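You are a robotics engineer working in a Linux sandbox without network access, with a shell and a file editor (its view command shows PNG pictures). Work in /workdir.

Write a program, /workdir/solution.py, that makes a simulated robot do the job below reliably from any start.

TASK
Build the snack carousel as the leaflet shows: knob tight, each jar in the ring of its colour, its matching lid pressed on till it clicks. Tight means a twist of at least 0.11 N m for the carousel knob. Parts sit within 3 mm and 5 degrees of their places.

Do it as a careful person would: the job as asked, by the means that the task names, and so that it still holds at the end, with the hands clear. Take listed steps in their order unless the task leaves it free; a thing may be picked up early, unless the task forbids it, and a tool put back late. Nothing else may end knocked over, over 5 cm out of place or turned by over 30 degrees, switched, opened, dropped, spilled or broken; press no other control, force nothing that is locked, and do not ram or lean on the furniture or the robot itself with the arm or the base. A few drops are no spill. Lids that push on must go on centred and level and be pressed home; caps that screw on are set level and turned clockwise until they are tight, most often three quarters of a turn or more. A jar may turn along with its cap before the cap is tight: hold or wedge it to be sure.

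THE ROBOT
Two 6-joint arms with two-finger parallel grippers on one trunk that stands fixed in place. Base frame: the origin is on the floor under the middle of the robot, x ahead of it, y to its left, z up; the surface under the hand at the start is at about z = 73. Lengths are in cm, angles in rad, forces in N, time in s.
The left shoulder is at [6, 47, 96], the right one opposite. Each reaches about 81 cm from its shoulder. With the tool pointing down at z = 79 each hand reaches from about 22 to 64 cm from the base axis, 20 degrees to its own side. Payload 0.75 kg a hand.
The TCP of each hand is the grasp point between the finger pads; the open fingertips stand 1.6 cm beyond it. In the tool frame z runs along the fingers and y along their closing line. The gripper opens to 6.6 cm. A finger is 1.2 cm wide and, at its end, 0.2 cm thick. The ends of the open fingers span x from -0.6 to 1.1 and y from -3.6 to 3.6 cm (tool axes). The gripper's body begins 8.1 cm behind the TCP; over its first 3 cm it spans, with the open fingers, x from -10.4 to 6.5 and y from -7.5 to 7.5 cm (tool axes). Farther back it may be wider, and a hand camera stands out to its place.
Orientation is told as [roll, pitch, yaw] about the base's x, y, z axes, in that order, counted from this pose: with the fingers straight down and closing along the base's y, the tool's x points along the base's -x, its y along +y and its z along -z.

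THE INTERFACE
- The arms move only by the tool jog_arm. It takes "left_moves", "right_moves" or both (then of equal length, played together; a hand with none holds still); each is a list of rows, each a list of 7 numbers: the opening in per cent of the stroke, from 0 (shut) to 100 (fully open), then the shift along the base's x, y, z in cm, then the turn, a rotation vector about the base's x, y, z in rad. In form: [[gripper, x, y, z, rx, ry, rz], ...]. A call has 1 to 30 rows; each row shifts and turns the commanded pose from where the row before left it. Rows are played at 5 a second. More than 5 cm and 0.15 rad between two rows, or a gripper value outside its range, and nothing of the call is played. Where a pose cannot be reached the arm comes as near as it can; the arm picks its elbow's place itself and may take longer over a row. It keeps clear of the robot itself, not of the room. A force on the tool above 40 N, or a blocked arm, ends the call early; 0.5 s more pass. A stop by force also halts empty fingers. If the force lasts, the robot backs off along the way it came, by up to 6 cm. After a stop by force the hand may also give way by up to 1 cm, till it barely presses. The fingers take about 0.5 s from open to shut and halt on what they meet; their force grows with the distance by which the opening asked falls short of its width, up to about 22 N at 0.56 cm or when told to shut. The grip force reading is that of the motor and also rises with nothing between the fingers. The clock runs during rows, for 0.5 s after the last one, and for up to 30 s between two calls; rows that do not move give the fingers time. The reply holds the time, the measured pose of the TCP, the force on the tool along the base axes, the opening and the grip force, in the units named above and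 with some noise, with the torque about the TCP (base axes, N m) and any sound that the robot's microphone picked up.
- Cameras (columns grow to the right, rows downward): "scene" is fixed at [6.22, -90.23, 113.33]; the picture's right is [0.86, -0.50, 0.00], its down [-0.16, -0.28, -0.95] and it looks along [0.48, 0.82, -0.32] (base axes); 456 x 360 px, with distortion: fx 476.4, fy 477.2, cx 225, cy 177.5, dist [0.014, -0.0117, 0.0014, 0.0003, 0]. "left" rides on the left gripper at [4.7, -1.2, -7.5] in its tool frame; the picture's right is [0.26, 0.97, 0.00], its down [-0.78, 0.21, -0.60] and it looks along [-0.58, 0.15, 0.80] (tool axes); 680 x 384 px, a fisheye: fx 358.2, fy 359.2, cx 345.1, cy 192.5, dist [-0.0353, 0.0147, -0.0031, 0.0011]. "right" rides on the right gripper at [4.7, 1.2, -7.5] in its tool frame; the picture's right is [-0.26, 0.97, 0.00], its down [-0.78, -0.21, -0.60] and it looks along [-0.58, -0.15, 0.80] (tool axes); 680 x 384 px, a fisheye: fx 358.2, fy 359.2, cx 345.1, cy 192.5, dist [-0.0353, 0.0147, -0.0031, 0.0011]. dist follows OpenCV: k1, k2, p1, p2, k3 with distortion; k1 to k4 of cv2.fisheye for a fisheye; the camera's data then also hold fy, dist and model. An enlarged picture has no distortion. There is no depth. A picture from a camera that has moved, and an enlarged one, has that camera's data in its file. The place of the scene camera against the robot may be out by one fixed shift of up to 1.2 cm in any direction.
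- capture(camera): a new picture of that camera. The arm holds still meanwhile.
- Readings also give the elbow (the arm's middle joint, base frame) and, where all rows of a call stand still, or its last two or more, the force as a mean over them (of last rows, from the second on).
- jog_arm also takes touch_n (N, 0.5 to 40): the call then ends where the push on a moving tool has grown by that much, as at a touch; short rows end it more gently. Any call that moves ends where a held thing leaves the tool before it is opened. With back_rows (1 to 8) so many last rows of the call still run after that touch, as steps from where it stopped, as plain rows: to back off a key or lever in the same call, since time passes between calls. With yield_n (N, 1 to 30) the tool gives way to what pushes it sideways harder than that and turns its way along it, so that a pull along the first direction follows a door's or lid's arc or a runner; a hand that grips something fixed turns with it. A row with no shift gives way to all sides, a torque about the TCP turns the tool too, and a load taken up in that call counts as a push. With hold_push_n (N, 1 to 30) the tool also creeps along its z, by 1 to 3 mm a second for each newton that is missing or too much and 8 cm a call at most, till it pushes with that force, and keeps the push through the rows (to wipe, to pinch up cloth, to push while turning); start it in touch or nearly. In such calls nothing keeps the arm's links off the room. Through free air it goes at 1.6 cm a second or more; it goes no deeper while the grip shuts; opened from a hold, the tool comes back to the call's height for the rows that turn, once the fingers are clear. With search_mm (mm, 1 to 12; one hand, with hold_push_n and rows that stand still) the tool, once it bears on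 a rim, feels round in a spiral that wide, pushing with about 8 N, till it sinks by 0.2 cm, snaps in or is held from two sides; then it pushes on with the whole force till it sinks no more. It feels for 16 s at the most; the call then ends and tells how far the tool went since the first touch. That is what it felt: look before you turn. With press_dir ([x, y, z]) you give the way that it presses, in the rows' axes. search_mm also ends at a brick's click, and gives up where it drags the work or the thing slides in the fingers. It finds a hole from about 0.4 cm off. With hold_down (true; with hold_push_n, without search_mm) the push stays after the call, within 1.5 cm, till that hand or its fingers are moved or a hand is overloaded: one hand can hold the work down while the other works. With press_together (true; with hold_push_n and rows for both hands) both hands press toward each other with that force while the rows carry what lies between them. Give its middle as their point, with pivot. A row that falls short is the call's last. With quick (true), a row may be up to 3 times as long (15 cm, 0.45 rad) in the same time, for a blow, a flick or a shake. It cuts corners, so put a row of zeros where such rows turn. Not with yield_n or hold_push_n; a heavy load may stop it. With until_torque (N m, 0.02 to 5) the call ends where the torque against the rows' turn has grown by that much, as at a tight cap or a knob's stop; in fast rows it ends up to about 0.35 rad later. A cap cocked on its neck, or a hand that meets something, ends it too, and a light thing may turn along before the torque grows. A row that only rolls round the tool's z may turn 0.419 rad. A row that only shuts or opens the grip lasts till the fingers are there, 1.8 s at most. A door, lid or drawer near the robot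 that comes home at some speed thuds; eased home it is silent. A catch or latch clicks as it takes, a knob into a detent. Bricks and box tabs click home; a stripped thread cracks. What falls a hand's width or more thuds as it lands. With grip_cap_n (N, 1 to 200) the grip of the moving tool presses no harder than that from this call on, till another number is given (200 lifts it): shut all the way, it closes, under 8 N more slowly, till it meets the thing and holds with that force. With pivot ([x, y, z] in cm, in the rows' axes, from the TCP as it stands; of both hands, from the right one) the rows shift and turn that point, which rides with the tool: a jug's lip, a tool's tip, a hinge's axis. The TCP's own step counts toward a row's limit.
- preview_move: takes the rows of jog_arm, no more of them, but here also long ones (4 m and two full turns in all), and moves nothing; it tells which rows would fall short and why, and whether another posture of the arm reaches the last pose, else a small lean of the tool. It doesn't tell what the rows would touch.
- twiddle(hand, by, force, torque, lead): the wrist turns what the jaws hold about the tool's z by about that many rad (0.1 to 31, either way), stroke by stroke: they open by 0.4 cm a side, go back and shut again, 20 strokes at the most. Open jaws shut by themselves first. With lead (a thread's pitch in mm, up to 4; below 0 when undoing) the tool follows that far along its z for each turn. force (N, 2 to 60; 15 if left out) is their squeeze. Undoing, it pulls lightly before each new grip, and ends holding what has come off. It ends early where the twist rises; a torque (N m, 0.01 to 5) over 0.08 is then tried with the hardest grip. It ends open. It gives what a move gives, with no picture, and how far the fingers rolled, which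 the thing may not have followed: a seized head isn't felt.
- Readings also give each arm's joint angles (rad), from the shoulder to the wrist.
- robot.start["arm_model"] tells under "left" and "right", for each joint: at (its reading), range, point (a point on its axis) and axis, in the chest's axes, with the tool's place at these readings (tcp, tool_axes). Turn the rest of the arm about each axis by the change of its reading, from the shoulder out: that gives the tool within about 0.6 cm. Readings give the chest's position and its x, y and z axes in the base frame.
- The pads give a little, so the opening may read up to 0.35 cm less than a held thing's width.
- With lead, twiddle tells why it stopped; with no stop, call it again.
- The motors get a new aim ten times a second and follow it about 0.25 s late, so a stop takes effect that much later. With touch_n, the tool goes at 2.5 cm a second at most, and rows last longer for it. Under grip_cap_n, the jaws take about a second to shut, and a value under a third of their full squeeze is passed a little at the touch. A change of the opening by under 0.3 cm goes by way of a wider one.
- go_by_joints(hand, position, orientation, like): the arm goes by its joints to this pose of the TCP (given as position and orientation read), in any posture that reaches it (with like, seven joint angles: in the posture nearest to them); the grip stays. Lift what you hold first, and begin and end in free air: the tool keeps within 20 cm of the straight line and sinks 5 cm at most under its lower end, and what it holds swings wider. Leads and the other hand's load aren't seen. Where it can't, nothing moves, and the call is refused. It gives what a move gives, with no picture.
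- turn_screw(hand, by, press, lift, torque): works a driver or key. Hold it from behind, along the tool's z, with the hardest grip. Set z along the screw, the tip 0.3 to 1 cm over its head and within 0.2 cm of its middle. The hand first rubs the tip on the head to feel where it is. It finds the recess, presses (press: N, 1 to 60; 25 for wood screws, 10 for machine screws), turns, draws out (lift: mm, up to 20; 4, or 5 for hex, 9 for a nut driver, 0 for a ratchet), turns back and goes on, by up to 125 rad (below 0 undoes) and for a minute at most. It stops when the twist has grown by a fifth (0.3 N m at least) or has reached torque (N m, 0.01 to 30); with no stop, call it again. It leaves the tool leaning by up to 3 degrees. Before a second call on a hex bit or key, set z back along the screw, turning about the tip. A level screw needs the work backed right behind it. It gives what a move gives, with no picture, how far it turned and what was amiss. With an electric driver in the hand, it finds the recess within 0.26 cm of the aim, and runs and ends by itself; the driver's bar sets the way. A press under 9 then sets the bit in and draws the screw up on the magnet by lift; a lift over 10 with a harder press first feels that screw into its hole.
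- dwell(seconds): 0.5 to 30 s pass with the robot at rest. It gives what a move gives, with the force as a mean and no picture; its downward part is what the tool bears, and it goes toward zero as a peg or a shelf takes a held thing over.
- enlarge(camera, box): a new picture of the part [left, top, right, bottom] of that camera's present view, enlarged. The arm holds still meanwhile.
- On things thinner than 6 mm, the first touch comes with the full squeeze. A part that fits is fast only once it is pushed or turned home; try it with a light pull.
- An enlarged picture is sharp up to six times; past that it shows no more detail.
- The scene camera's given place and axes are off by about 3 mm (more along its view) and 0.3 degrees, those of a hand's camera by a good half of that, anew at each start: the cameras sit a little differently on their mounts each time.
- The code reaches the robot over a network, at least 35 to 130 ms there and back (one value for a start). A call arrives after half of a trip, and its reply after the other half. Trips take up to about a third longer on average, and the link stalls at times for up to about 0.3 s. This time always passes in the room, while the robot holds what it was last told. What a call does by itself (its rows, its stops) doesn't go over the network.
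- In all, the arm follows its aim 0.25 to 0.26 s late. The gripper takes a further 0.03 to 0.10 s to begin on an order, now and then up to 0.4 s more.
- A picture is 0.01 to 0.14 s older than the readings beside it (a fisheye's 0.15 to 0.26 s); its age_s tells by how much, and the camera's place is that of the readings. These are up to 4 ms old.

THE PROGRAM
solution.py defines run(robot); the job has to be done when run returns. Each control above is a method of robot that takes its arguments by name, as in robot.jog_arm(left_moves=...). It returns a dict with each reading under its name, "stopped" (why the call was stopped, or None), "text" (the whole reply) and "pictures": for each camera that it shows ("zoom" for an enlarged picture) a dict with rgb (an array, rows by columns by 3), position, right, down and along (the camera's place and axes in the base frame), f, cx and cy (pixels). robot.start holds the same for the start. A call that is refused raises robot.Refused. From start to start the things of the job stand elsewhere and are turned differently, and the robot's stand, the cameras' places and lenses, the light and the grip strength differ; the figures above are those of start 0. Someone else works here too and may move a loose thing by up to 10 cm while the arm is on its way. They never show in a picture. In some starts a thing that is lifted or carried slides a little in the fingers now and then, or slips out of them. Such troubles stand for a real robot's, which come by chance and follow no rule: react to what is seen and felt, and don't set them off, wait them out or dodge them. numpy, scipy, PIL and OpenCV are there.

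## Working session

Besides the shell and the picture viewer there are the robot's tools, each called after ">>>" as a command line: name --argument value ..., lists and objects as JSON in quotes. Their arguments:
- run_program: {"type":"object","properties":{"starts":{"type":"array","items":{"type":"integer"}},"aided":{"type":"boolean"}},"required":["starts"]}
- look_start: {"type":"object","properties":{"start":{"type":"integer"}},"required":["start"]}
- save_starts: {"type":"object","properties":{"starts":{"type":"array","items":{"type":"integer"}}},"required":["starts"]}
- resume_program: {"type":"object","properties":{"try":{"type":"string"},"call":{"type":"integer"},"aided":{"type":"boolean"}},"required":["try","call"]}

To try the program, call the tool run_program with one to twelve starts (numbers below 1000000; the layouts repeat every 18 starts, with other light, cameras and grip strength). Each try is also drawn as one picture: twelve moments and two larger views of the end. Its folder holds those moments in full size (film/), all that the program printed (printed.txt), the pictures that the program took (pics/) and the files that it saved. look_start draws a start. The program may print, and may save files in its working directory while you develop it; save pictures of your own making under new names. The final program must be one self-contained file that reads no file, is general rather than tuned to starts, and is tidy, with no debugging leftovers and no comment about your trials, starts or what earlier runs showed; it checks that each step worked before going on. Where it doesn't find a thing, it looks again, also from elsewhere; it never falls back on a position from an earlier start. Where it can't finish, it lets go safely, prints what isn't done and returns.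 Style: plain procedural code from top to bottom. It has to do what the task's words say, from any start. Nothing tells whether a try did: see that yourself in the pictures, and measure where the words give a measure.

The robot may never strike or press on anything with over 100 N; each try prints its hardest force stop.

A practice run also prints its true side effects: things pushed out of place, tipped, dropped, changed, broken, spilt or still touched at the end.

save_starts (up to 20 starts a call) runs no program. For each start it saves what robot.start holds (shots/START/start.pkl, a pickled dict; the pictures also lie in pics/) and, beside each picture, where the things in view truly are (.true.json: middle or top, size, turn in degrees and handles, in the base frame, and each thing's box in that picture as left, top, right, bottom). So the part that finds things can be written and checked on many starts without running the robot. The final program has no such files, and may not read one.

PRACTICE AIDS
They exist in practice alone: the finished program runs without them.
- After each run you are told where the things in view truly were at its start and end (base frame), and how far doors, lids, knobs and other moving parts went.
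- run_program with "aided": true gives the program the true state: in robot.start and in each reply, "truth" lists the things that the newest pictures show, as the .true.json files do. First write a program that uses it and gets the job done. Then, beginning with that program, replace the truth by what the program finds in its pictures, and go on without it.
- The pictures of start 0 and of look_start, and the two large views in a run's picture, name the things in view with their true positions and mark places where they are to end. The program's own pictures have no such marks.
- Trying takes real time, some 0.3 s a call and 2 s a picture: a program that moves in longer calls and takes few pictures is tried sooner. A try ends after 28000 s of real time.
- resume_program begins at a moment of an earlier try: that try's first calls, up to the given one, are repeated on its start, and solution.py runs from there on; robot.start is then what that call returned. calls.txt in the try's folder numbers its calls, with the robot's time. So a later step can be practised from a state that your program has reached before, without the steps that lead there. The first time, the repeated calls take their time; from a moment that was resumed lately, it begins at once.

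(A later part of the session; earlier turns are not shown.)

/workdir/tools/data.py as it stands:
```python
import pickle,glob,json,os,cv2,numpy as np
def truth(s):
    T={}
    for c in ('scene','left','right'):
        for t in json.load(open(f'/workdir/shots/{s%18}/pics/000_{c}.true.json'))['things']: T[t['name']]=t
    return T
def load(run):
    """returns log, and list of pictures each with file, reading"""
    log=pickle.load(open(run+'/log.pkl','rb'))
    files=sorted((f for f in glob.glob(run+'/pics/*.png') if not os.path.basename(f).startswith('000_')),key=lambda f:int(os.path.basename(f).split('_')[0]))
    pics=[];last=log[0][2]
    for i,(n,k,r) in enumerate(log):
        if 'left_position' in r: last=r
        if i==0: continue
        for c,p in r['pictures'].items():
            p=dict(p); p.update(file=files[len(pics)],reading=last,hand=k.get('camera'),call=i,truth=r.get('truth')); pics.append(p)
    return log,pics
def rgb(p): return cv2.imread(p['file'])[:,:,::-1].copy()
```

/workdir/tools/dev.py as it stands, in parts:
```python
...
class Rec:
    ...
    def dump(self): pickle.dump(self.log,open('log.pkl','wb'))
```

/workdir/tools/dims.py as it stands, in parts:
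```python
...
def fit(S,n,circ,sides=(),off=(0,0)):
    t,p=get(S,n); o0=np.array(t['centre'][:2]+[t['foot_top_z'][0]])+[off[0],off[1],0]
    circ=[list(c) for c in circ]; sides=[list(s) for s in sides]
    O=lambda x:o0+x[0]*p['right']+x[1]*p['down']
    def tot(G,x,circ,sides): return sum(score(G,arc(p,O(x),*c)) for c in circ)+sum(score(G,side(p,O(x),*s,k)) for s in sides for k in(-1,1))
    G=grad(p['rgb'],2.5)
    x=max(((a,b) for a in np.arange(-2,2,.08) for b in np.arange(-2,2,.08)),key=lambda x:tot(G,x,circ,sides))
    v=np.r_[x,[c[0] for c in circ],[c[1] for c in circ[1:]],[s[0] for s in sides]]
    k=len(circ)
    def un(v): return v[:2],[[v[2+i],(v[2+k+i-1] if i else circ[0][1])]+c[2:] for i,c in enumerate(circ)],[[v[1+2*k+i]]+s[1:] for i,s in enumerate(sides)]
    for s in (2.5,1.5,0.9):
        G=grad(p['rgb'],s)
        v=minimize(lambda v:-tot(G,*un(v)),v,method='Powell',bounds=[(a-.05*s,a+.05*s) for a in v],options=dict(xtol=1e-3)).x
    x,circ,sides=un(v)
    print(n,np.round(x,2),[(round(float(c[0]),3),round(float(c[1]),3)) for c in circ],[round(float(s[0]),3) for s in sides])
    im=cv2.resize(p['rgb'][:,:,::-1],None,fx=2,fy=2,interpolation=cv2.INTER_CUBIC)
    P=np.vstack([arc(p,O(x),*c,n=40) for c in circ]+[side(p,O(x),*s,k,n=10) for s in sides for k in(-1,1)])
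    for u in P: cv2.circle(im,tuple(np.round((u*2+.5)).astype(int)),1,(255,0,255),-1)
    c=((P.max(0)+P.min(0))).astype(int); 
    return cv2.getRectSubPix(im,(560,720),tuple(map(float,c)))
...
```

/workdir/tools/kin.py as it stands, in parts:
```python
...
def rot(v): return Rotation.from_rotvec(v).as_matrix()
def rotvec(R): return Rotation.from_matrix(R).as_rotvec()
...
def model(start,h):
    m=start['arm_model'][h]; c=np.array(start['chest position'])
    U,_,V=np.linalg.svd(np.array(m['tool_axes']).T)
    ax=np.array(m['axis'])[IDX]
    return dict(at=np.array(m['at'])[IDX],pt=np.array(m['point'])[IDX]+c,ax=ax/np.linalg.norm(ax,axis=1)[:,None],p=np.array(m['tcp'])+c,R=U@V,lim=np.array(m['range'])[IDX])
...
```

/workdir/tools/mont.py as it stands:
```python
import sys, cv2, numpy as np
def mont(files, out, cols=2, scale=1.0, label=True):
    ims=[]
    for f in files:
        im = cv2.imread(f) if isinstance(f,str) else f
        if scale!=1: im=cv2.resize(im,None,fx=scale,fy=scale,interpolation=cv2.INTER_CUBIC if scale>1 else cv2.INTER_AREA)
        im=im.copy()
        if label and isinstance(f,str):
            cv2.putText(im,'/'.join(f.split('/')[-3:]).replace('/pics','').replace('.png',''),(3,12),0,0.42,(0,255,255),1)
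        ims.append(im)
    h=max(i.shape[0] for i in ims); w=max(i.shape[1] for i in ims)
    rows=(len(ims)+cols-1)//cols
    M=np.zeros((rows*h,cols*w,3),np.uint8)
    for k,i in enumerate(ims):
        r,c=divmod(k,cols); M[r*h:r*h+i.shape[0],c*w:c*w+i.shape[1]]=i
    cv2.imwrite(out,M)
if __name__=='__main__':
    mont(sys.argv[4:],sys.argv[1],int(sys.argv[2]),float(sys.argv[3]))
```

>>> run_program --starts '[17]'

```text
start 17: the program ran to its end; ended at 21 s after 50 calls; force stops 0; side effects: none; picture: runs/007_start17/film.png
truly, at the start (base frame, cm): carousel base middle [52.0, 5.0, 81.0], turned -90.0 degrees; bearing ring middle [30.6, 2.6, 74.1], turned 57.0 degrees; carousel turntable middle [53.0, 29.5, 75.8], turned -65.0 degrees; carousel column middle [29.3, 34.1, 76.0], turned 164.0 degrees; red snack jar middle [35.4, -14.6, 77.4], turned 167.0 degrees; yellow snack jar middle [52.3, -11.5, 77.4], turned -106.0 degrees; green snack jar middle [52.8, -20.0, 77.4], turned 171.0 degrees; blue snack jar middle [72.1, -24.4, 76.5], turned -116.0 degrees; purple snack jar middle [56.4, -41.6, 76.5], turned -53.0 degrees; carousel knob middle [32.0, 22.7, 75.5], turned 52.0 degrees; red jar lid middle [44.5, -21.8, 75.2], turned 98.0 degrees; yellow jar lid middle [43.4, -37.8, 74.3], turned 33.0 degrees; green jar lid middle [61.0, -18.8, 75.2], turned 11.0 degrees; blue jar lid middle [31.0, -23.0, 75.2], turned 76.0 degrees; purple jar lid middle [43.7, -11.5, 75.2], turned -90.0 degrees; carousel board middle [48.5, 5.0, 73.4], turned -90.0 degrees
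truly, at the end (base frame, cm): carousel base middle [52.0, 5.0, 81.0], turned -90.0 degrees; bearing ring middle [30.6, 2.6, 74.1], turned 57.0 degrees; carousel turntable middle [53.0, 29.5, 75.8], turned -65.0 degrees; carousel column middle [29.3, 34.1, 76.0], turned 164.0 degrees; red snack jar middle [35.4, -14.6, 77.4], turned 167.0 degrees; yellow snack jar middle [52.3, -11.5, 77.4], turned -106.0 degrees; green snack jar middle [52.8, -20.0, 77.4], turned 171.0 degrees; blue snack jar middle [72.1, -24.4, 76.5], turned -116.0 degrees; purple snack jar middle [56.4, -41.6, 76.5], turned -53.0 degrees; carousel knob middle [32.0, 22.7, 75.5], turned 52.0 degrees; red jar lid middle [44.5, -21.8, 75.2], turned 98.0 degrees; yellow jar lid middle [43.4, -37.8, 74.3], turned 33.0 degrees; green jar lid middle [61.0, -18.8, 75.2], turned 11.0 degrees; blue jar lid middle [31.0, -23.0, 75.2], turned 76.0 degrees; purple jar lid middle [43.7, -11.5, 75.2], turned -90.0 degrees; carousel board middle [48.5, 5.0, 73.4], turned -90.0 degrees
: the arm would meet the robot's body; short by 9.4 cm and 0.0 rad; no clear posture reaches the last pose fr
20 0 90 right hand would fall short: row 1, 2 (row 1: joint 6 at its end (1 is at the shoulder); short by 20.2 cm and 1.553 rad; no clear posture reaches the 
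20 15 0 right hand would fall short: row 2 (row 2: the arm would meet the robot's body; short by 9.2 cm and 0.0 rad; no clear posture reaches the last pose fr
20 15 90 right hand would fall short: row 1, 2 (row 1: joint 6 at its end (1 is at the shoulder); short by 20.2 cm and 1.588 rad; no clear posture reaches the 
20 30 0 right hand would fall short: row 2 (row 2: the arm would meet the robot's body; short by 9.6 cm and 0.0 rad; no clear posture reaches the last pose fr
20 30 90 right hand would fall short: row 1, 2 (row 1: joint 6 at its end (1 is at the shoulder); short by 20.2 cm and 1.623 rad; no clear posture reaches the 
20 45 0 right hand would fall short: row 2 (row 2: the arm would meet the robot's body; short by 9.8 cm and 0.0 rad; no clear posture reaches the last pose fr
20 45 90 right hand would fall short: row 1, 2 (row 1: joint 6 at its end (1 is at the shoulder); short by 20.2 cm and 1.693 rad; no clear posture reaches the 
18 0 0 right hand would fall short: row 2 (row 2: the arm would meet the robot's body; short by 9.7 cm and 0.0 rad; no clear posture reaches the last pose fr
18 0 90 right hand would fall short: row 1, 2 (row 1: joint 6 at its end (1 is at the shoulder); short by 21.9 cm and 1.553 rad; no clear posture reaches the 
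18 15 0 right hand would fall short: row 2 (row 2: the arm would meet the robot's body; short by 10.2 cm and 0.0 rad; no clear posture reaches the last pose f
18 15 90 right hand would fall short: row 1, 2 (row 1: joint 6 at its end (1 is at the shoulder); short by 22.0 cm and 1.588 rad; no clear posture reaches the 
18 30 0 right hand would fall short: row 2 (row 2: the arm would meet the robot's body; short by 10.5 cm and 0.0 rad; no clear posture reaches the last pose f
18 30 90 right hand would fall short: row 1, 2 (row 1: joint 6 at its end (1 is at the shoulder); short by 22.0 cm and 1.623 rad; no clear posture reaches the 
18 45 0 right hand would fall short: row 2 (row 2: the arm would meet the robot's body; short by 10.6 cm and 0.0 rad; no clear posture reaches the last pose f
18 45 90 right hand would fall short: row 1, 2 (row 1: joint 6 at its end (1 is at the shoulder); short by 21.9 cm and 1.693 rad; no clear posture reaches the
```

```bash
cd /workdir && python3 - <<'EOF'
import sys; sys.path.insert(0,'/workdir/tools')
from data import *; from kin import *; from mont import mont
run=sorted(glob.glob('runs/*'))[-1]
log,pics=load(run)
ims=[]
for k,p in enumerate(pics[:3]):
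    r=p['reading'];P=np.array(r['right_position']);R=rpy(r['right_orientation'])
    S=24
    a,z=np.meshgrid(np.arange(-13*S,11*S)/S,np.arange(-23*S,4*S)/S)
    X=P+a[...,None]*R[:,0 if k==0 else 1]+z[...,None]*R[:,2]
    c=(X-p['position'])@np.array([p['right'],p['down'],p['along']]).T
    uv=(c[...,:2]/c[...,2:]*p['f']+[p['cx'],p['cy']]).astype(np.float32)
    im=cv2.remap(cv2.imread(p['file']),uv[...,0],uv[...,1],cv2.INTER_CUBIC)
    im=(255*(im/255.)**.6).astype(np.uint8)
    for x in range(-12,11,2):
        for zz in range(-22,4,2): cv2.circle(im,((x+13)*S,(zz+23)*S),3 if x%10==0 and zz%10==0 else 1,(0,0,255),-1)
    ims.append(im)
mont(ims,'tmp/a.png',3,1)
EOF
```

```text
(no output)
```

View /workdir/tmp/a.png

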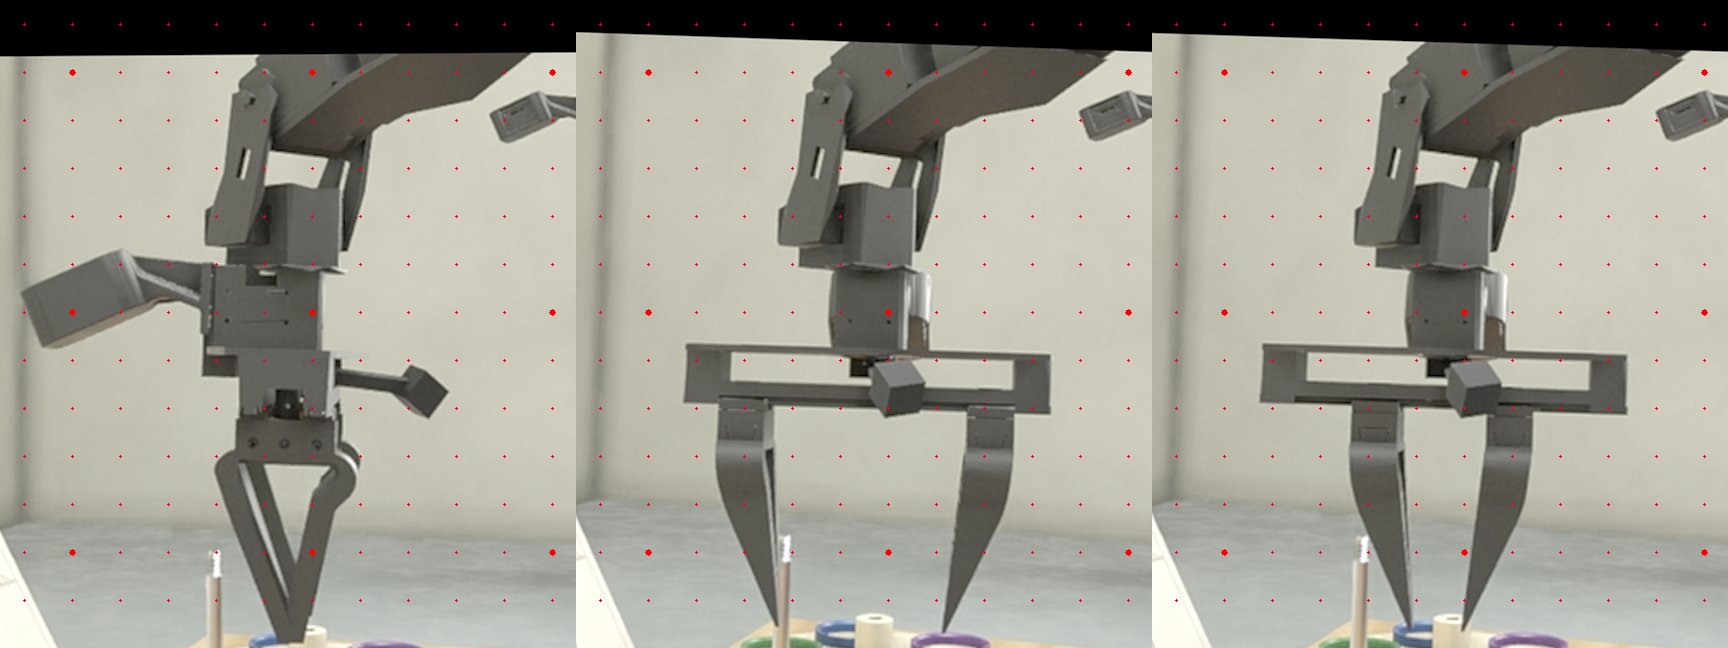

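```bash
cd /workdir && grep -E '^[0-9]+ [0-9]+ 0 ' runs/007_start17/printed.txt | cut -c1-110 | sed 's/right hand would fall short://' | head -12
cat > tools/vis.py <<'EOF'
import numpy as np, cv2
from kin import rot, rotvec
def unit(v): return v/np.linalg.norm(v,axis=-1,keepdims=True)
def orth(M):
    U,_,V=np.linalg.svd(M); return U@V
def make_pic(p,rgb):
    im=np.sqrt(rgb.astype(np.float32)/255)
    return dict(p=np.array(p['position'],float),R=orth(np.array([p['right'],p['down'],p['along']]).T),f=np.array([p['f'],p.get('fy',p['f'])]),c=np.array([p['cx'],p['cy']]),
        k=np.array(p['dist']) if p.get('model')=='fisheye' else None,im=cv2.GaussianBlur(im,(0,0),0.7),rgb=rgb)
def project(pic,X):
    c=(X-pic['p'])@pic['R']
    if pic['k'] is None: return c[...,:2]/np.maximum(c[...,2:],1e-3)*pic['f']+pic['c']
    rho=np.hypot(c[...,0],c[...,1])+1e-9; t=np.arctan2(rho,c[...,2]); t2=t*t; k=pic['k']
    return c[...,:2]*(t*(1+t2*(k[0]+t2*(k[1]+t2*(k[2]+t2*k[3]))))/rho)[...,None]*pic['f']+pic['c']
def sample(im,uv):
    uv=uv.astype(np.float32); sh=uv.shape[:-1]
    uv=uv.reshape(len(uv),-1,2)
    return cv2.remap(im,uv[...,0],uv[...,1],cv2.INTER_LINEAR,borderMode=cv2.BORDER_REPLICATE).reshape(sh+im.shape[2:])
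COL=['red','yellow','green','blue','purple']
# drum: x,y,r,r_in,h0,h1
DIM=dict(tt=.35,rc=6.95,ro=3.05,ri=2.8,hr=1.3,rh=1.4,hb=.8,br=8.5,tr=10.4,lr=2.9,jr=2.7)
def drums(kind,D=DIM):
    if kind=='base': return [(0,0,D['br'],0,0,D['hb']),(0,0,.5,0,1.9,12.65),(0,0,.38,0,12.65,14.15)]
    if kind=='bearing': return [(0,0,2.4,.55,0,.9)]
    if kind=='column': return [(0,0,1.18,0,0,5.95)]
    if kind=='knob': return [(0,0,1.15,0,0,1.75),(0,0,1.65,0,1.75,2.5),(0,0,1.28,0,2.9,3.05)]
    if kind=='lid': return [(0,0,D['lr'],0,0,1.17),(0,0,.89,0,1.3,2.55)]
    if kind=='jar': return [(0,0,D['jr'],0,0,2.55),(0,0,D['jr'],0,5.5,5.9),(0,0,2.3,-1,2.55,6.6)]
    if kind=='turntable':
        return [(0,0,D['tr'],0,0,D['tt']),(0,0,D['rh'],0,D['tt'],3.9)]+[(D['rc']*np.cos(a),D['rc']*np.sin(a),D['ro'],D['ri'],D['tt'],D['hr']) for a in np.arange(5)*2*np.pi/5]
def outline(th,pic,D=DIM,gap=5):
    e=(pic['p']-th['p'])@th['R']; P=[];T=[];K=[]
    for j,(x,y,r,ri,h0,h1) in enumerate(drums(th['kind'],D)):
        if ri<0: continue
        d=e[:2]-[x,y]; b=np.arctan2(d[1],d[0]); w=np.arccos(min(1,r/np.hypot(*d)))
        sc=pic['f'][0]/np.linalg.norm(e-[x,y,h1])/gap
        for k,(rr,h,a0,a1) in enumerate([(r,h1,b,b+2*np.pi),(r,h0,b-w,b+w)]+([(ri,h0,b+2,b+2*np.pi-2),(ri,h1,b-1.2,b+1.2)] if ri>0 else [])):
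            n=int(np.clip((a1-a0)*rr*sc,2,120)); a=a0+(a1-a0)*(np.arange(n)+.5)/n
            P.append(np.c_[x+rr*np.cos(a),y+rr*np.sin(a),np.full(n,h)]);T.append(np.c_[-np.sin(a),np.cos(a),0*a]);K+=[(j,k)]*n
        if w>0:
            n=int(np.clip((h1-h0)*sc*.7,0,40))
            for a in (b-w,b+w):
                P.append(np.c_[np.full(n,x+r*np.cos(a)),np.full(n,y+r*np.sin(a)),h0+(h1-h0)*(np.arange(n)+.5)/max(n,1)]);T.append(np.tile([0,0,1.],(n,1)));K+=[(j,4)]*n
    return np.vstack(P)@th['R'].T+th['p'],np.vstack(T)@th['R'].T,np.array(K)
def hidden(X,eye,things):
    hid=np.zeros(len(X),bool)
    for th in things:
        P=(X-th['p'])@th['R']; V=unit((eye-th['p'])@th['R']-P); vz=np.where(np.abs(V[:,2])<1e-6,1e-6,V[:,2])
        a=V[:,0]**2+V[:,1]**2+1e-12
        for x,y,r,ri,h0,h1 in drums(th['kind']):
            t0=(h0+.02-P[:,2])/vz;t1=(h1-.02-P[:,2])/vz
            lo=np.maximum(np.minimum(t0,t1),0);hi=np.maximum(t0,t1)
            q=P[:,:2]-[x,y]; m=-(q*V[:,:2]).sum(1)/a; d2=(q*q).sum(1)-m*m*a
            def run(r):
                s=np.sqrt(np.maximum(r*r-d2,0)/a); return np.maximum(np.minimum(hi,m+s)-np.maximum(lo,m-s),0)
            hid|=run(r-.03)-(run(ri+.03) if ri>0 else 0)>.01
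    return hid
def edges(pic,X,T,reach):
    uv=project(pic,X); t=unit(project(pic,X+.01*T)-uv); n=np.c_[-t[:,1],t[:,0]]
    H,W=pic['im'].shape[:2]
    s=np.arange(-reach-1,reach+1.01,.5)
    ok=(uv>3).all(1)&(uv<[W-4,H-4]).all(1)&(sample(pic['free'],uv)>.5)
    prof=sum(sample(pic['im'],uv[:,None]+s[None,:,None]*n[:,None]+k*t[:,None]) for k in(-1.3,0,1.3))/3
    g=np.linalg.norm(prof[:,2:]-prof[:,:-2],axis=2); s=s[1:-1]
    peak=np.zeros_like(g); peak[:,1:-1]=g[:,1:-1]*((g[:,1:-1]>=g[:,:-2])&(g[:,1:-1]>g[:,2:]))
    i=np.argmax(np.sqrt(peak)*np.exp(-(s/reach)**2*1.5),1); r=np.arange(len(X)); ok&=peak[r,i]>.012
    i=np.clip(i,1,len(s)-2)
    a,b,c=g[r,i-1],g[r,i],g[r,i+1]
    off=s[i]+.25*(a-c)/np.minimum(a-2*b+c,-1e-9)
    G=np.stack([((project(pic,X+.01*e)-uv)*n).sum(1)*100 for e in np.eye(3)],1)
    return ok,off,b,G,uv,n
EOF
cat > tools/truepose.py <<'EOF'
import sys; sys.path.insert(0,'/workdir/tools')
from data import *; from kin import *; from vis import *
from mont import mont
def things_of(T):
    out=[]
    for n,t in T.items():
        kind=[k for k in('base','bearing','turntable','column','knob','lid','jar','board') if k in n][0]
        if kind=='board': continue
        out.append(dict(kind=kind,name=n,p=np.array(t['centre'][:2]+[t['foot_top_z'][0]]),R=rot([0,0,np.radians(t['yaw']-90)])))
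    return out
def board_pts(T):
    c=np.array(T['carousel board']['centre'][:2]+[73.9]); P=[];D=[]
    for s in(-1,1):
        for y in np.arange(-37,38,1.): P.append(c+[s*17,y,0]);D.append([0,1,0])
        for x in np.arange(-16,17,1.): P.append(c+[x,s*38,0]);D.append([1,0,0])
    return np.array(P),np.array(D,float),c
def free_mask(rgb):
    f=rgb.astype(np.float32); dark=((f.max(2)<75)&(f[...,0]<1.3*f[...,1]+3)).astype(np.uint8)
    dark=cv2.morphologyEx(dark,cv2.MORPH_OPEN,np.ones((5,5)))
    return 1-cv2.dilate(dark,np.ones((13,13))).astype(np.float32)
def scene_pts(pic,things,T):
    O=[outline(t,pic) for t in things]
    X=np.vstack([o[0] for o in O]);D=np.vstack([o[1] for o in O]);K=np.vstack([np.c_[np.full(len(o[0]),i),o[2]] for i,o in enumerate(O)])
    B,BD,c=board_pts(T); outw=(B-c)*(1-BD); far=((pic['p']-B)*outw).sum(1)<0
    X=np.vstack([X,B[far]]);D=np.vstack([D,BD[far]]);K=np.vstack([K,np.full((far.sum(),3),-1)])
    v=~hidden(X,pic['p'],things)&(((X-pic['p'])@pic['R'])[:,2]>0)
    return X[v],D[v],K[v]
def coarse(pic,things,T,span=.12):
    X,D,K=scene_pts(pic,things,T)
    uv=project(pic,X);v=(uv>-30).all(1)&(uv<[710,414]).all(1); X=X[v][::2];D=D[v][::2]
    im=cv2.GaussianBlur(pic['im'],(0,0),2.5); gx=cv2.Sobel(im,-1,1,0);gy=cv2.Sobel(im,-1,0,1)
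    S=np.dstack([(gx*gx).sum(2),(gx*gy).sum(2),(gy*gy).sum(2)])*pic['free'][...,None]
    best=None;R0=pic['R']
    t=unit(project(pic,X+.01*D)-project(pic,X)); N=np.c_[t[:,1]**2,-2*t[:,0]*t[:,1],t[:,0]**2]
    for c in (-.05,-.025,0,.025,.05):
      for a in np.arange(-span,span,.012):
        for b in np.arange(-span,span,.012):
            pic['R']=R0@rot([a,b,c]); uv=project(pic,X); ins=(uv>0).all(1)&(uv<[679,383]).all(1)
            sc=(np.minimum(np.sqrt(np.abs((sample(S,uv)*N).sum(1))),.2)*ins).sum()
            if best is None or sc>best[0]: best=(sc,pic['R'])
    pic['R']=best[1]
def refine(pic,things,T,reaches=(10,8,6,4,4,3,2,2)):
    for reach in reaches:
        X,D,K=scene_pts(pic,things,T)
        ok,off,b,G,uv,n=edges(pic,X,D,reach)
        J=-np.c_[G,np.cross(X-pic['p'],G)][ok]; o=off[ok]; d=np.zeros(6)
        for it in range(5):
            w=np.minimum(b[ok]/.06,1)/(1+((o-J@d)/(reach*.25))**2)
            H=(J.T*w)@J; d=np.linalg.solve(H+np.diag([10,10,10,1e3,1e3,1e3]),(J.T*w)@o)
        pic['p']=pic['p']+d[:3];pic['R']=rot(d[3:])@pic['R']
    return dict(X=X[ok],K=K[ok],tgt=(uv+n*off[:,None])[ok],n=n[ok],b=b[ok],res=o-J@d,H=H)
def draw(pic,X,sc=2):
    im=cv2.resize(pic['rgb'][:,:,::-1],None,fx=sc,fy=sc,interpolation=cv2.INTER_CUBIC)
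    for u in project(pic,X): cv2.circle(im,tuple(np.clip(np.round((u+.5)*sc-.5),-9,9999).astype(int)),0 if sc==1 else 1,(255,0,255),-1)
    return im
if __name__=='__main__':
  for s in map(int,sys.argv[1:]):
    log,pics=load(f'runs/006_start{s}');T=truth(s);things=things_of(T);out=[]
    for i,p in enumerate(pics):
        if i%43>=38: continue
        pic=make_pic(p,rgb(p)); pic['free']=free_mask(pic['rgb']); p0,R0=pic['p'],pic['R']
        try:
            coarse(pic,things,T); r=refine(pic,things,T)
        except Exception as e: print(i,e); continue
        out.append(dict(i=i,meta=p,p0=p0,R0=R0,p=pic['p'],R=pic['R'],fit=r))
    pickle.dump(out,open(f'tmp/true{s}.pkl','wb'))
EOF
(OMP_NUM_THREADS=1 python3 tools/truepose.py 0 13 & OMP_NUM_THREADS=1 python3 tools/truepose.py 10; wait); python3 - <<'EOF'
import sys; sys.path.insert(0,'/workdir/tools')
from truepose import *
np.set_printoptions(precision=2,suppress=True,linewidth=200)
O=pickle.load(open('tmp/true0.pkl','rb'))
for o in O[:38:1]:
    r=o['meta']['reading'];h=o['meta']['hand'];dR=o['R']@o['R0'].T;tcp=np.array(r[h+'_position'])
    print(o['i'],tcp.round(0),'tcp err',o['p']+dR@(tcp-o['p0'])-tcp,'deg',np.degrees(rotvec(dR)),len(o['fit']['res']),np.median(np.abs(o['fit']['res'])).round(2))
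EOF
```

```text
26 0 0 every row is in reach
26 15 0  row 2 (row 2: the arm would meet the robot's body; short by 1.0 cm and 0.
26 30 0  row 2 (row 2: the arm would meet the robot's body; short by 4.5 cm and 0.
26 45 0  row 2 (row 2: the arm would meet the robot's body; short by 8.0 cm and 0.
24 0 0 every row is in reach
24 15 0  row 2 (row 2: the arm would meet the robot's body; short by 4.9 cm and 0.
24 30 0  row 2 (row 2: the arm would meet the robot's body; short by 7.2 cm and 0.
24 45 0  row 2 (row 2: the arm would meet the robot's body; short by 8.7 cm and 0.
22 0 0  row 2 (row 2: the arm would meet the robot's body; short by 5.6 cm and 0.0
22 15 0  row 2 (row 2: the arm would meet the robot's body; short by 7.3 cm and 0.
22 30 0  row 2 (row 2: the arm would meet the robot's body; short by 8.3 cm and 0.
22 45 0  row 2 (row 2: the arm would meet the robot's body; short by 9.3 cm and 0.
0 [28.  4. 96.] tcp err [ 0.62 -0.13 -0.19] deg [-2.07 -0.1  -3.09] 777 0.41
1 [ 34. -16. 105.] tcp err [ 0.44  0.09 -0.09] deg [-1.96  1.32 -2.81] 864 0.45
2 [ 25.  -7. 105.] tcp err [ 0.43  0.1  -0.1 ] deg [-1.61 -0.73 -3.32] 722 0.44
3 [ 43. -26. 104.] tcp err [ 0.29  0.1  -0.09] deg [-2.47  1.   -2.71] 695 0.45
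4 [34. -7. 98.] tcp err [ 0.31  0.   -0.14] deg [-2.24 -0.06 -3.06] 722 0.46
5 [ 42. -26.  98.] tcp err [ 0.31  0.12 -0.01] deg [-2.59  1.7  -2.24] 799 0.37
6 [ 39. -26. 101.] tcp err [ 0.2   0.09 -0.06] deg [-2.07  1.34 -2.63] 834 0.38
7 [ 45. -12. 101.] tcp err [ 0.01 -0.2  -0.95] deg [-3.84  2.61 -2.88] 730 0.45
8 [ 29. -30.  94.] tcp err [0.13 0.04 0.02] deg [-1.54  1.25 -2.65] 637 0.41
9 [ 25. -29. 103.] tcp err [0.35 0.05 0.06] deg [-1.74  1.48 -2.77] 792 0.42
10 [ 36. -10. 102.] tcp err [ 0.54  0.03 -0.14] deg [-2.13  1.03 -2.9 ] 747 0.47
11 [ 41. -10. 102.] tcp err [-0.05 -0.29 -0.84] deg [-4.35  2.42 -2.86] 776 0.37
12 [ 29. -14.  96.] tcp err [ 0.29 -0.05 -0.12] deg [-1.68  0.78 -2.72] 717 0.42
13 [42. -7. 96.] tcp err [ 0.45  0.03 -0.15] deg [-2.09  1.29 -2.78] 713 0.35
14 [ 28. -29.  98.] tcp err [ 0.35  0.04 -0.07] deg [-1.25  1.56 -2.59] 660 0.44
15 [ 23. -13. 100.] tcp err [ 0.5   0.   -0.06] deg [-1.37 -0.45 -3.16] 626 0.44
16 [ 34. -28. 102.] tcp err [0.1  0.02 0.01] deg [-1.62  0.46 -3.05] 723 0.43
17 [ 25. -22.  98.] tcp err [ 0.6  -0.03 -0.03] deg [-0.98  0.49 -2.83] 794 0.44
18 [ 21. -25.  95.] tcp err [ 0.54 -0.15  0.07] deg [-1.04 -0.44 -2.93] 571 0.45
19 [ 32. -31.  99.] tcp err [0.3  0.03 0.11] deg [-1.98  0.49 -2.9 ] 681 0.45
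20 [ 28. -20.  93.] tcp err [ 0.5  -0.03  0.03] deg [-1.61  0.33 -2.85] 649 0.42
21 [ 26. -24. 101.] tcp err [ 0.53 -0.04 -0.04] deg [-1.57  0.34 -3.  ] 664 0.44
22 [ 20. -22.  94.] tcp err [ 0.6  -0.15  0.04] deg [-1.42 -0.09 -2.84] 589 0.41
23 [ 37. -28.  94.] tcp err [0.22 0.09 0.06] deg [-2.06  1.25 -2.61] 710 0.34
24 [ 26. -36.  93.] tcp err [-0.03  0.08  0.1 ] deg [-1.83  1.38 -2.63] 582 0.46
25 [ 39. -15.  99.] tcp err [ 0.24  0.07 -0.08] deg [-2.1   0.75 -2.85] 870 0.35
26 [ 31. -21.  95.] tcp err [ 0.4  -0.03 -0.09] deg [-1.23  0.57 -2.86] 775 0.4
27 [ 31. -21.  95.] tcp err [ 0.41 -0.03 -0.03] deg [-1.2   0.62 -2.87] 773 0.41
28 [ 31. -21.  96.] tcp err [ 0.4  -0.04 -0.04] deg [-1.2   0.59 -2.89] 760 0.39
29 [ 31. -21.  96.] tcp err [ 0.39 -0.04 -0.04] deg [-1.21  0.63 -2.87] 789 0.39
30 [ 31. -21.  96.] tcp err [ 0.41 -0.02 -0.08] deg [-1.18  0.61 -2.9 ] 817 0.38
31 [ 31. -21.  95.] tcp err [ 0.41 -0.   -0.08] deg [-1.28  0.57 -2.86] 757 0.36
32 [ 31. -21.  96.] tcp err [ 0.39 -0.02 -0.08] deg [-1.17  0.61 -2.87] 801 0.4
33 [ 31. -21.  95.] tcp err [ 0.38 -0.02 -0.06] deg [-1.21  0.53 -2.87] 783 0.42
34 [ 31. -21.  95.] tcp err [ 0.37 -0.03 -0.07] deg [-1.24  0.55 -2.87] 789 0.38
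35 [ 31. -21.  96.] tcp err [ 0.38 -0.02 -0.04] deg [-1.24  0.58 -2.89] 779 0.4
36 [ 31. -21.  96.] tcp err [ 0.46 -0.01 -0.03] deg [-1.22  0.7  -2.87] 760 0.39
37 [ 31. -21.  96.] tcp err [ 0.38 -0.02 -0.05] deg [-1.21  0.6  -2.91] 795 0.41
```

```bash
cd /workdir && python3 - <<'EOF'
import sys; sys.path.insert(0,'/workdir/tools')
from truepose import *
try:
    import matplotlib; print('mpl')
except Exception as e: print(e)
def plot(xs,ys,title):
    im=np.full((170,290,3),255,np.uint8)
    x0,x1=np.min(xs),np.max(xs);m=np.median(ys);y0,y1=m-2,m+2
    for x,y in zip(xs,ys): cv2.circle(im,(int(10+270*(x-x0)/(x1-x0)),int(np.clip(165-150*(y-y0)/(y1-y0),15,168))),2,(200,0,0),-1)
    cv2.putText(im,f'{title} x {x0:.2f}..{x1:.2f} y {m:.2f}+-2',(2,11),0,.4,(0,0,0)); cv2.rectangle(im,(0,0),(289,169),(0,0,0))
    return im
ims=[]
for s in (0,10,13):
  O=pickle.load(open(f'tmp/true{s}.pkl','rb')); log,_=load(f'runs/006_start{s}')
  for h in('right','left'):
    m=model(log[0][2],h);Q=[];E=[];TQ=[]
    for o in O:
        if o['meta']['hand']!=h or np.median(np.abs(o['fit']['res']))>.55 or len(o['fit']['res'])<300: continue
        r=o['meta']['reading'];dR=o['R']@o['R0'].T;tcp=np.array(r[h+'_position']);q=np.array(r[h+'_joint angles'])[IDX]
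        e=np.r_[o['p']+dR@(tcp-o['p0'])-tcp,rotvec(dR)]
        p,R,J=fk(m,q);Q.append(q);E.append(np.degrees(np.linalg.solve(J,e)))
        TQ.append(J.T@np.r_[0,0,-1,np.cross(R@[-1.,0,-12],[0,0,-1])])
    Q=np.array(Q);E=np.array(E);TQ=np.array(TQ)
    print(s,h,len(Q))
    for j in range(6): ims.append(plot(Q[:,j] if j in(0,5) else TQ[:,j],E[:,j],f'{s}{h[0]} j{j}'))
mont(ims,'tmp/a.png',6,1)
EOF
```

```text
No module named 'matplotlib'
0 right 38
0 left 37
10 right 37
10 left 36
13 right 35
13 left 21
```

View /workdir/tmp/a.png

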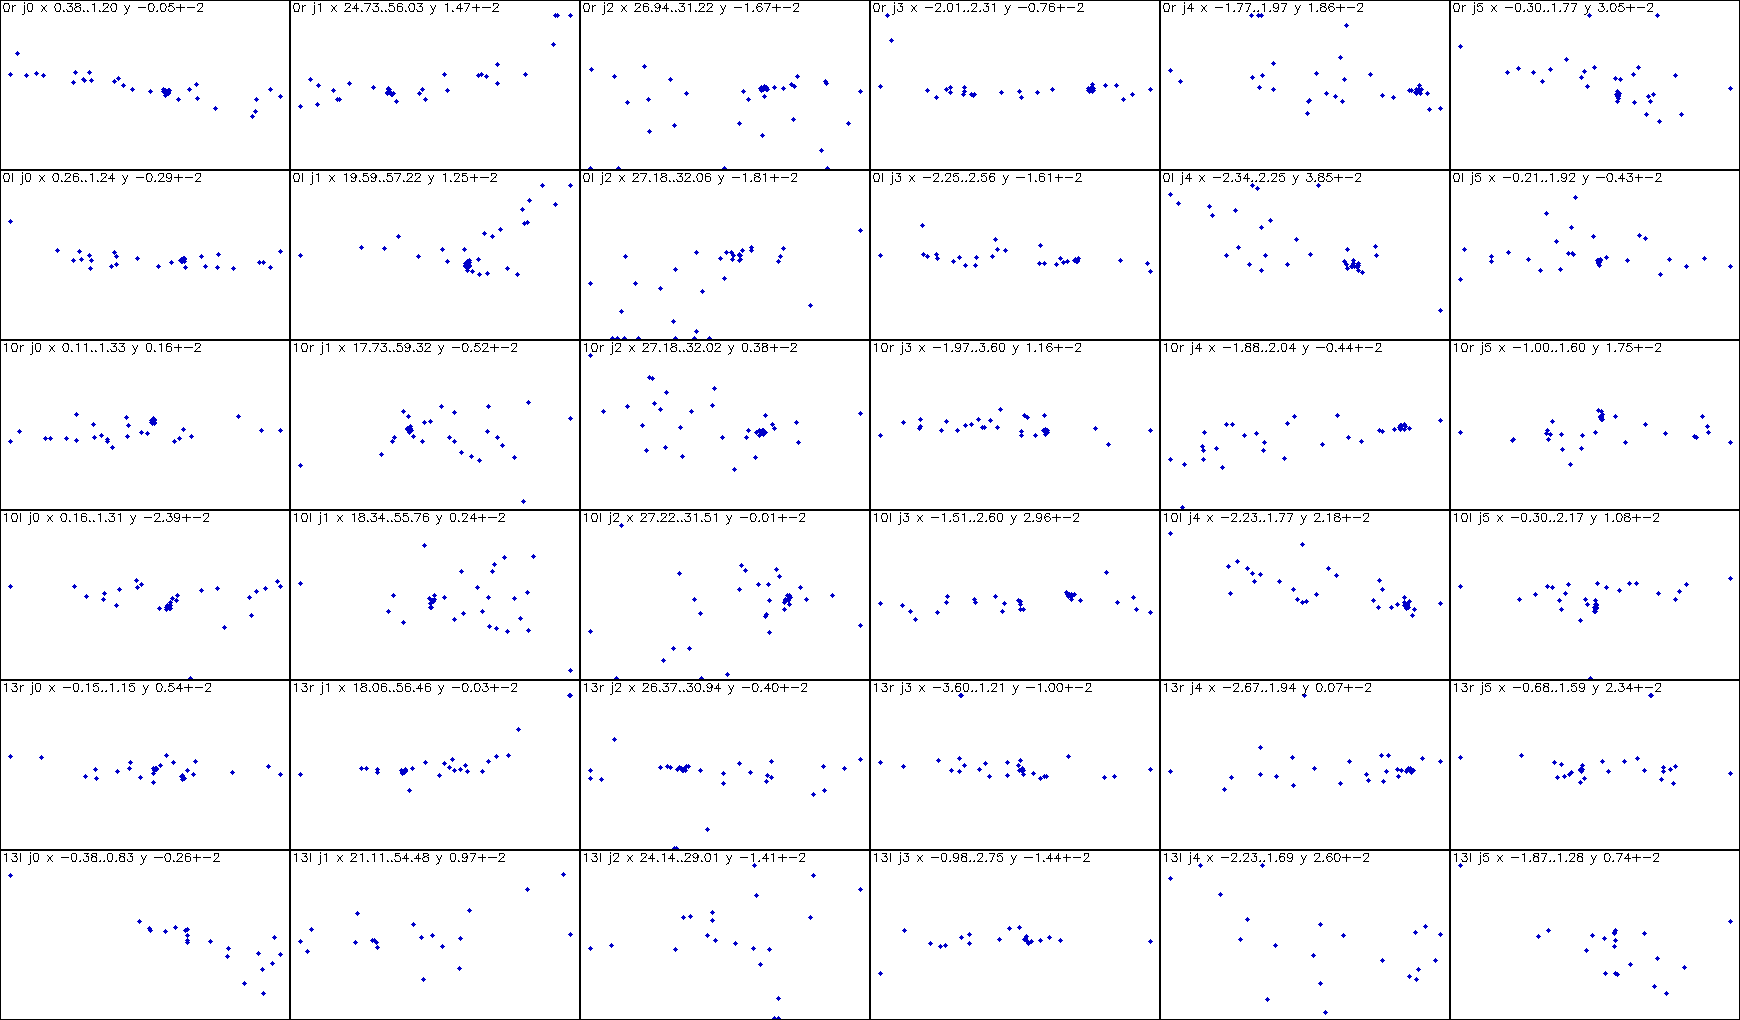

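```bash
cd /workdir && cat > tools/errfit.py <<'EOF'
import sys; sys.path.insert(0,'/workdir/tools')
from truepose import *
np.set_printoptions(precision=2,suppress=True,linewidth=220)
def sets(SS=(0,10,13)):
  for s in SS:
    O=pickle.load(open(f'tmp/true{s}.pkl','rb')); log,_=load(f'runs/006_start{s}')
    for h in('right','left'):
      m=model(log[0][2],h);D=[]
      for o in O:
        r=o['meta']['reading']
        if o['meta']['hand']!=h or np.median(np.abs(o['fit']['res']))>.55 or len(o['fit']['res'])<300 or 'out of reach' in r['text']: continue
        dR=o['R']@o['R0'].T;tcp=np.array(r[h+'_position']);q=np.array(r[h+'_joint angles'])[IDX]
        p,R,J=fk(m,q)
        D.append(dict(q=q,p=p,R=R,J=J,ep=o['p']+dR@(tcp-o['p0'])-tcp,er=rotvec(dR),tq=J.T@np.r_[0,0,-1,np.cross(R@[-1.,0,-12],[0,0,-1])],i=o['i'],m=m,o=o))
      yield s,h,D
def rfit(A,y,c):
    A=np.vstack(A);y=np.concatenate(y);w=np.ones(len(y))
    for i in range(20):
        x=np.linalg.solve((A.T*w)@A+1e-6*np.eye(A.shape[1]),(A.T*w)@y);r=y-A@x;w=1/(1+(r/c)**2)
    return x,r.reshape(-1,3)
mad=lambda r:np.median(np.abs(r))*1.48
if __name__=='__main__':
  for s,h,D in sets():
    D=[d for d in D if d['i']%43<28]
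    er=[np.degrees(d['er']) for d in D];ep=[d['ep'] for d in D]
    print(s,h,len(D))
    for n,f in dict(off=lambda d:d['J'][3:],off_sag=lambda d:np.c_[d['J'][3:],(d['J'][3:]*d['tq']/10)[:,1:5]],off_tool=lambda d:np.c_[d['J'][3:],d['R'][:,:2]],off_gain=lambda d:np.c_[d['J'][3:],d['J'][3:]*d['q']]).items():
        x,r=rfit([f(d) for d in D],er,.2);print('  rot',n,mad(r).round(3),x)
    for n,f in dict(off=lambda d:d['J'][:3]/57.3,off_shift=lambda d:np.c_[d['J'][:3]/57.3,np.eye(3)],shift_tool=lambda d:np.c_[np.eye(3),d['R']],off_shift_tool=lambda d:np.c_[d['J'][:3]/57.3,np.eye(3),d['R']]).items():
        x,r=rfit([f(d) for d in D],ep,.1);print('  pos',n,mad(r).round(3),x)
EOF
python3 tools/errfit.py
```

```text
0 right 26
  rot off 0.068 [ 0.11  0.23  0.23 -0.83  1.11  3.23]
  rot off_sag 0.067 [ 0.12  0.24  0.24 -0.83  1.11  3.23 -0.01  0.01 -0.04 -0.07]
  rot off_tool 0.065 [ 0.09  0.22  0.22 -0.85  1.11  3.21  0.    0.03]
  rot off_gain 0.064 [ 0.24  0.21  0.21 -0.84  0.89  3.26 -0.17  0.11  0.1   0.04  0.05 -0.06]
  pos off 0.104 [ -0.54   0.51  -0.57   0.31   0.2  -43.58]
  pos off_shift 0.051 [  0.01   0.42   0.31  -0.48   0.9  -56.94   0.59   0.4    0.39]
  pos shift_tool 0.071 [ 0.25 -0.39  0.4  -0.14  0.41  0.47]
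  pos off_shift_tool 0.038 [ 0.27  0.38  0.03 -0.7   1.24 -0.    0.59  0.02  0.25 -0.03  0.34  0.04]
0 left 26
  rot off 0.17 [-0.36  0.08  0.08 -1.6   3.04 -0.49]
  rot off_sag 0.154 [-0.17  2.32  2.32 -1.58  3.09 -0.29 -0.03 -1.51 -0.21  0.48]
  rot off_tool 0.106 [-0.13  0.13  0.13 -1.24  3.12 -0.29 -0.11 -0.44]
  rot off_gain 0.151 [-0.38 -0.73 -0.73 -1.58  2.89 -0.43  0.04  1.06  0.85 -0.13  0.15 -0.05]
  pos off 0.169 [-0.7   0.65 -1.35 -0.88  2.91  3.12]
  pos off_shift 0.08 [  0.21   0.53  -0.31  -0.43   3.21 -29.3    0.99   0.13   0.35]
  pos shift_tool 0.152 [0.56 0.77 0.66 0.2  0.   0.48]
  pos off_shift_tool 0.063 [ 0.13  0.66 -0.81 -0.79  4.12 -0.    1.16 -0.11 -0.28  0.32  0.01 -0.45]
10 right 26
  rot off 0.121 [-0.58 -0.14 -0.14  1.2  -0.48  1.01]
  rot off_sag 0.108 [-0.68  0.74  0.74  1.2  -0.47  0.9   0.09 -0.72 -0.15  1.39]
  rot off_tool 0.066 [-0.6  -0.06 -0.06  1.34 -0.48  1.    0.11 -0.22]
  rot off_gain 0.097 [-0.7   0.03  0.03  1.19  0.6   0.92  0.05  0.07 -0.25 -0.1  -0.66 -0.01]
  pos off 0.102 [ -0.11  -0.22   0.13   1.62  -0.02 -93.94]
  pos off_shift 0.07 [ -0.67  -0.24  -0.1    1.38  -0.46 -64.71  -0.48   0.24  -0.11]
  pos shift_tool 0.081 [-0.24  0.16 -0.23  0.06  0.24 -0.3 ]
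  pos off_shift_tool 0.046 [-0.41 -0.2  -0.05  1.17 -0.34 -0.   -0.3   0.03 -0.19  0.02  0.21 -0.14]
10 left 25
  rot off 0.088 [-1.29 -0.15 -0.15  2.93  2.82  2.2 ]
  rot off_sag 0.09 [-1.37 -0.65 -0.65  2.94  2.81  2.13  0.05  0.27 -0.23 -0.64]
  rot off_tool 0.071 [-1.11 -0.12 -0.12  3.02  2.94  2.37  0.13 -0.19]
  rot off_gain 0.086 [-1.53 -0.32 -0.32  2.92  2.61  2.03  0.09  0.3   0.12 -0.02  0.19  0.01]
  pos off 0.144 [-1.8  -0.18  0.27  2.12  2.13 74.68]
  pos off_shift 0.072 [-0.56 -0.31 -0.18  2.39  2.84 58.49  0.98  0.55 -0.33]
  pos shift_tool 0.197 [ 0.26  1.14  0.29  0.17 -0.09  0.22]
  pos off_shift_tool 0.048 [-0.81 -0.34  0.05  2.61  2.71  0.    0.91  0.26 -0.33 -0.03  0.22 -0.09]
13 right 23
  rot off 0.084 [-0.08 -0.03 -0.03 -0.97 -0.16  1.64]
  rot off_sag 0.073 [ 0.01 -0.23 -0.23 -1.05 -0.14  1.74  0.07  0.02 -0.52  0.62]
  rot off_tool 0.074 [ 0.11 -0.05 -0.05 -0.9  -0.07  1.81  0.01 -0.15]
  rot off_gain 0.077 [-0.06  0.28  0.28 -1.04  0.29  1.66 -0.01 -0.21 -0.35  0.26 -0.34 -0.01]
  pos off 0.064 [  0.11  -0.09  -0.14  -0.15  -0.27 -49.72]
  pos off_shift 0.047 [ -0.02   0.04   0.21  -0.35  -0.82 -29.23  -0.11   0.13   0.29]
  pos shift_tool 0.044 [ 0.    0.1  -0.17 -0.06  0.08 -0.29]
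  pos off_shift_tool 0.033 [ 0.16 -0.05 -0.   -0.72 -0.27 -0.   -0.11  0.13 -0.2  -0.05  0.14 -0.34]
13 left 15
  rot off 0.119 [ 0.27  0.24  0.24 -1.36  1.79  1.14]
  rot off_sag 0.122 [ 0.31  1.83  1.83 -1.42  1.57  1.2   0.08 -1.21  1.04 -0.33]
  rot off_tool 0.131 [ 0.5   0.16  0.16 -1.48  1.93  1.39  0.15  0.02]
  rot off_gain 0.102 [ 0.31 -0.66 -0.66 -1.44  1.6   1.22  0.04  1.64  0.97 -0.74  0.01 -0.  ]
  pos off 0.116 [ 0.27 -1.66  1.81 -3.45 -2.01  1.3 ]
  pos off_shift 0.064 [ 0.47 -0.66  1.43 -1.03  0.59  0.25  1.07  0.15  0.35]
  pos shift_tool 0.175 [ 0.1   0.7  -0.02 -0.28  0.08 -0.07]
  pos off_shift_tool 0.075 [ 0.34 -0.78  1.04 -1.14  1.08  0.    0.87  0.   -0.04 -0.01  0.16 -0.12]
```

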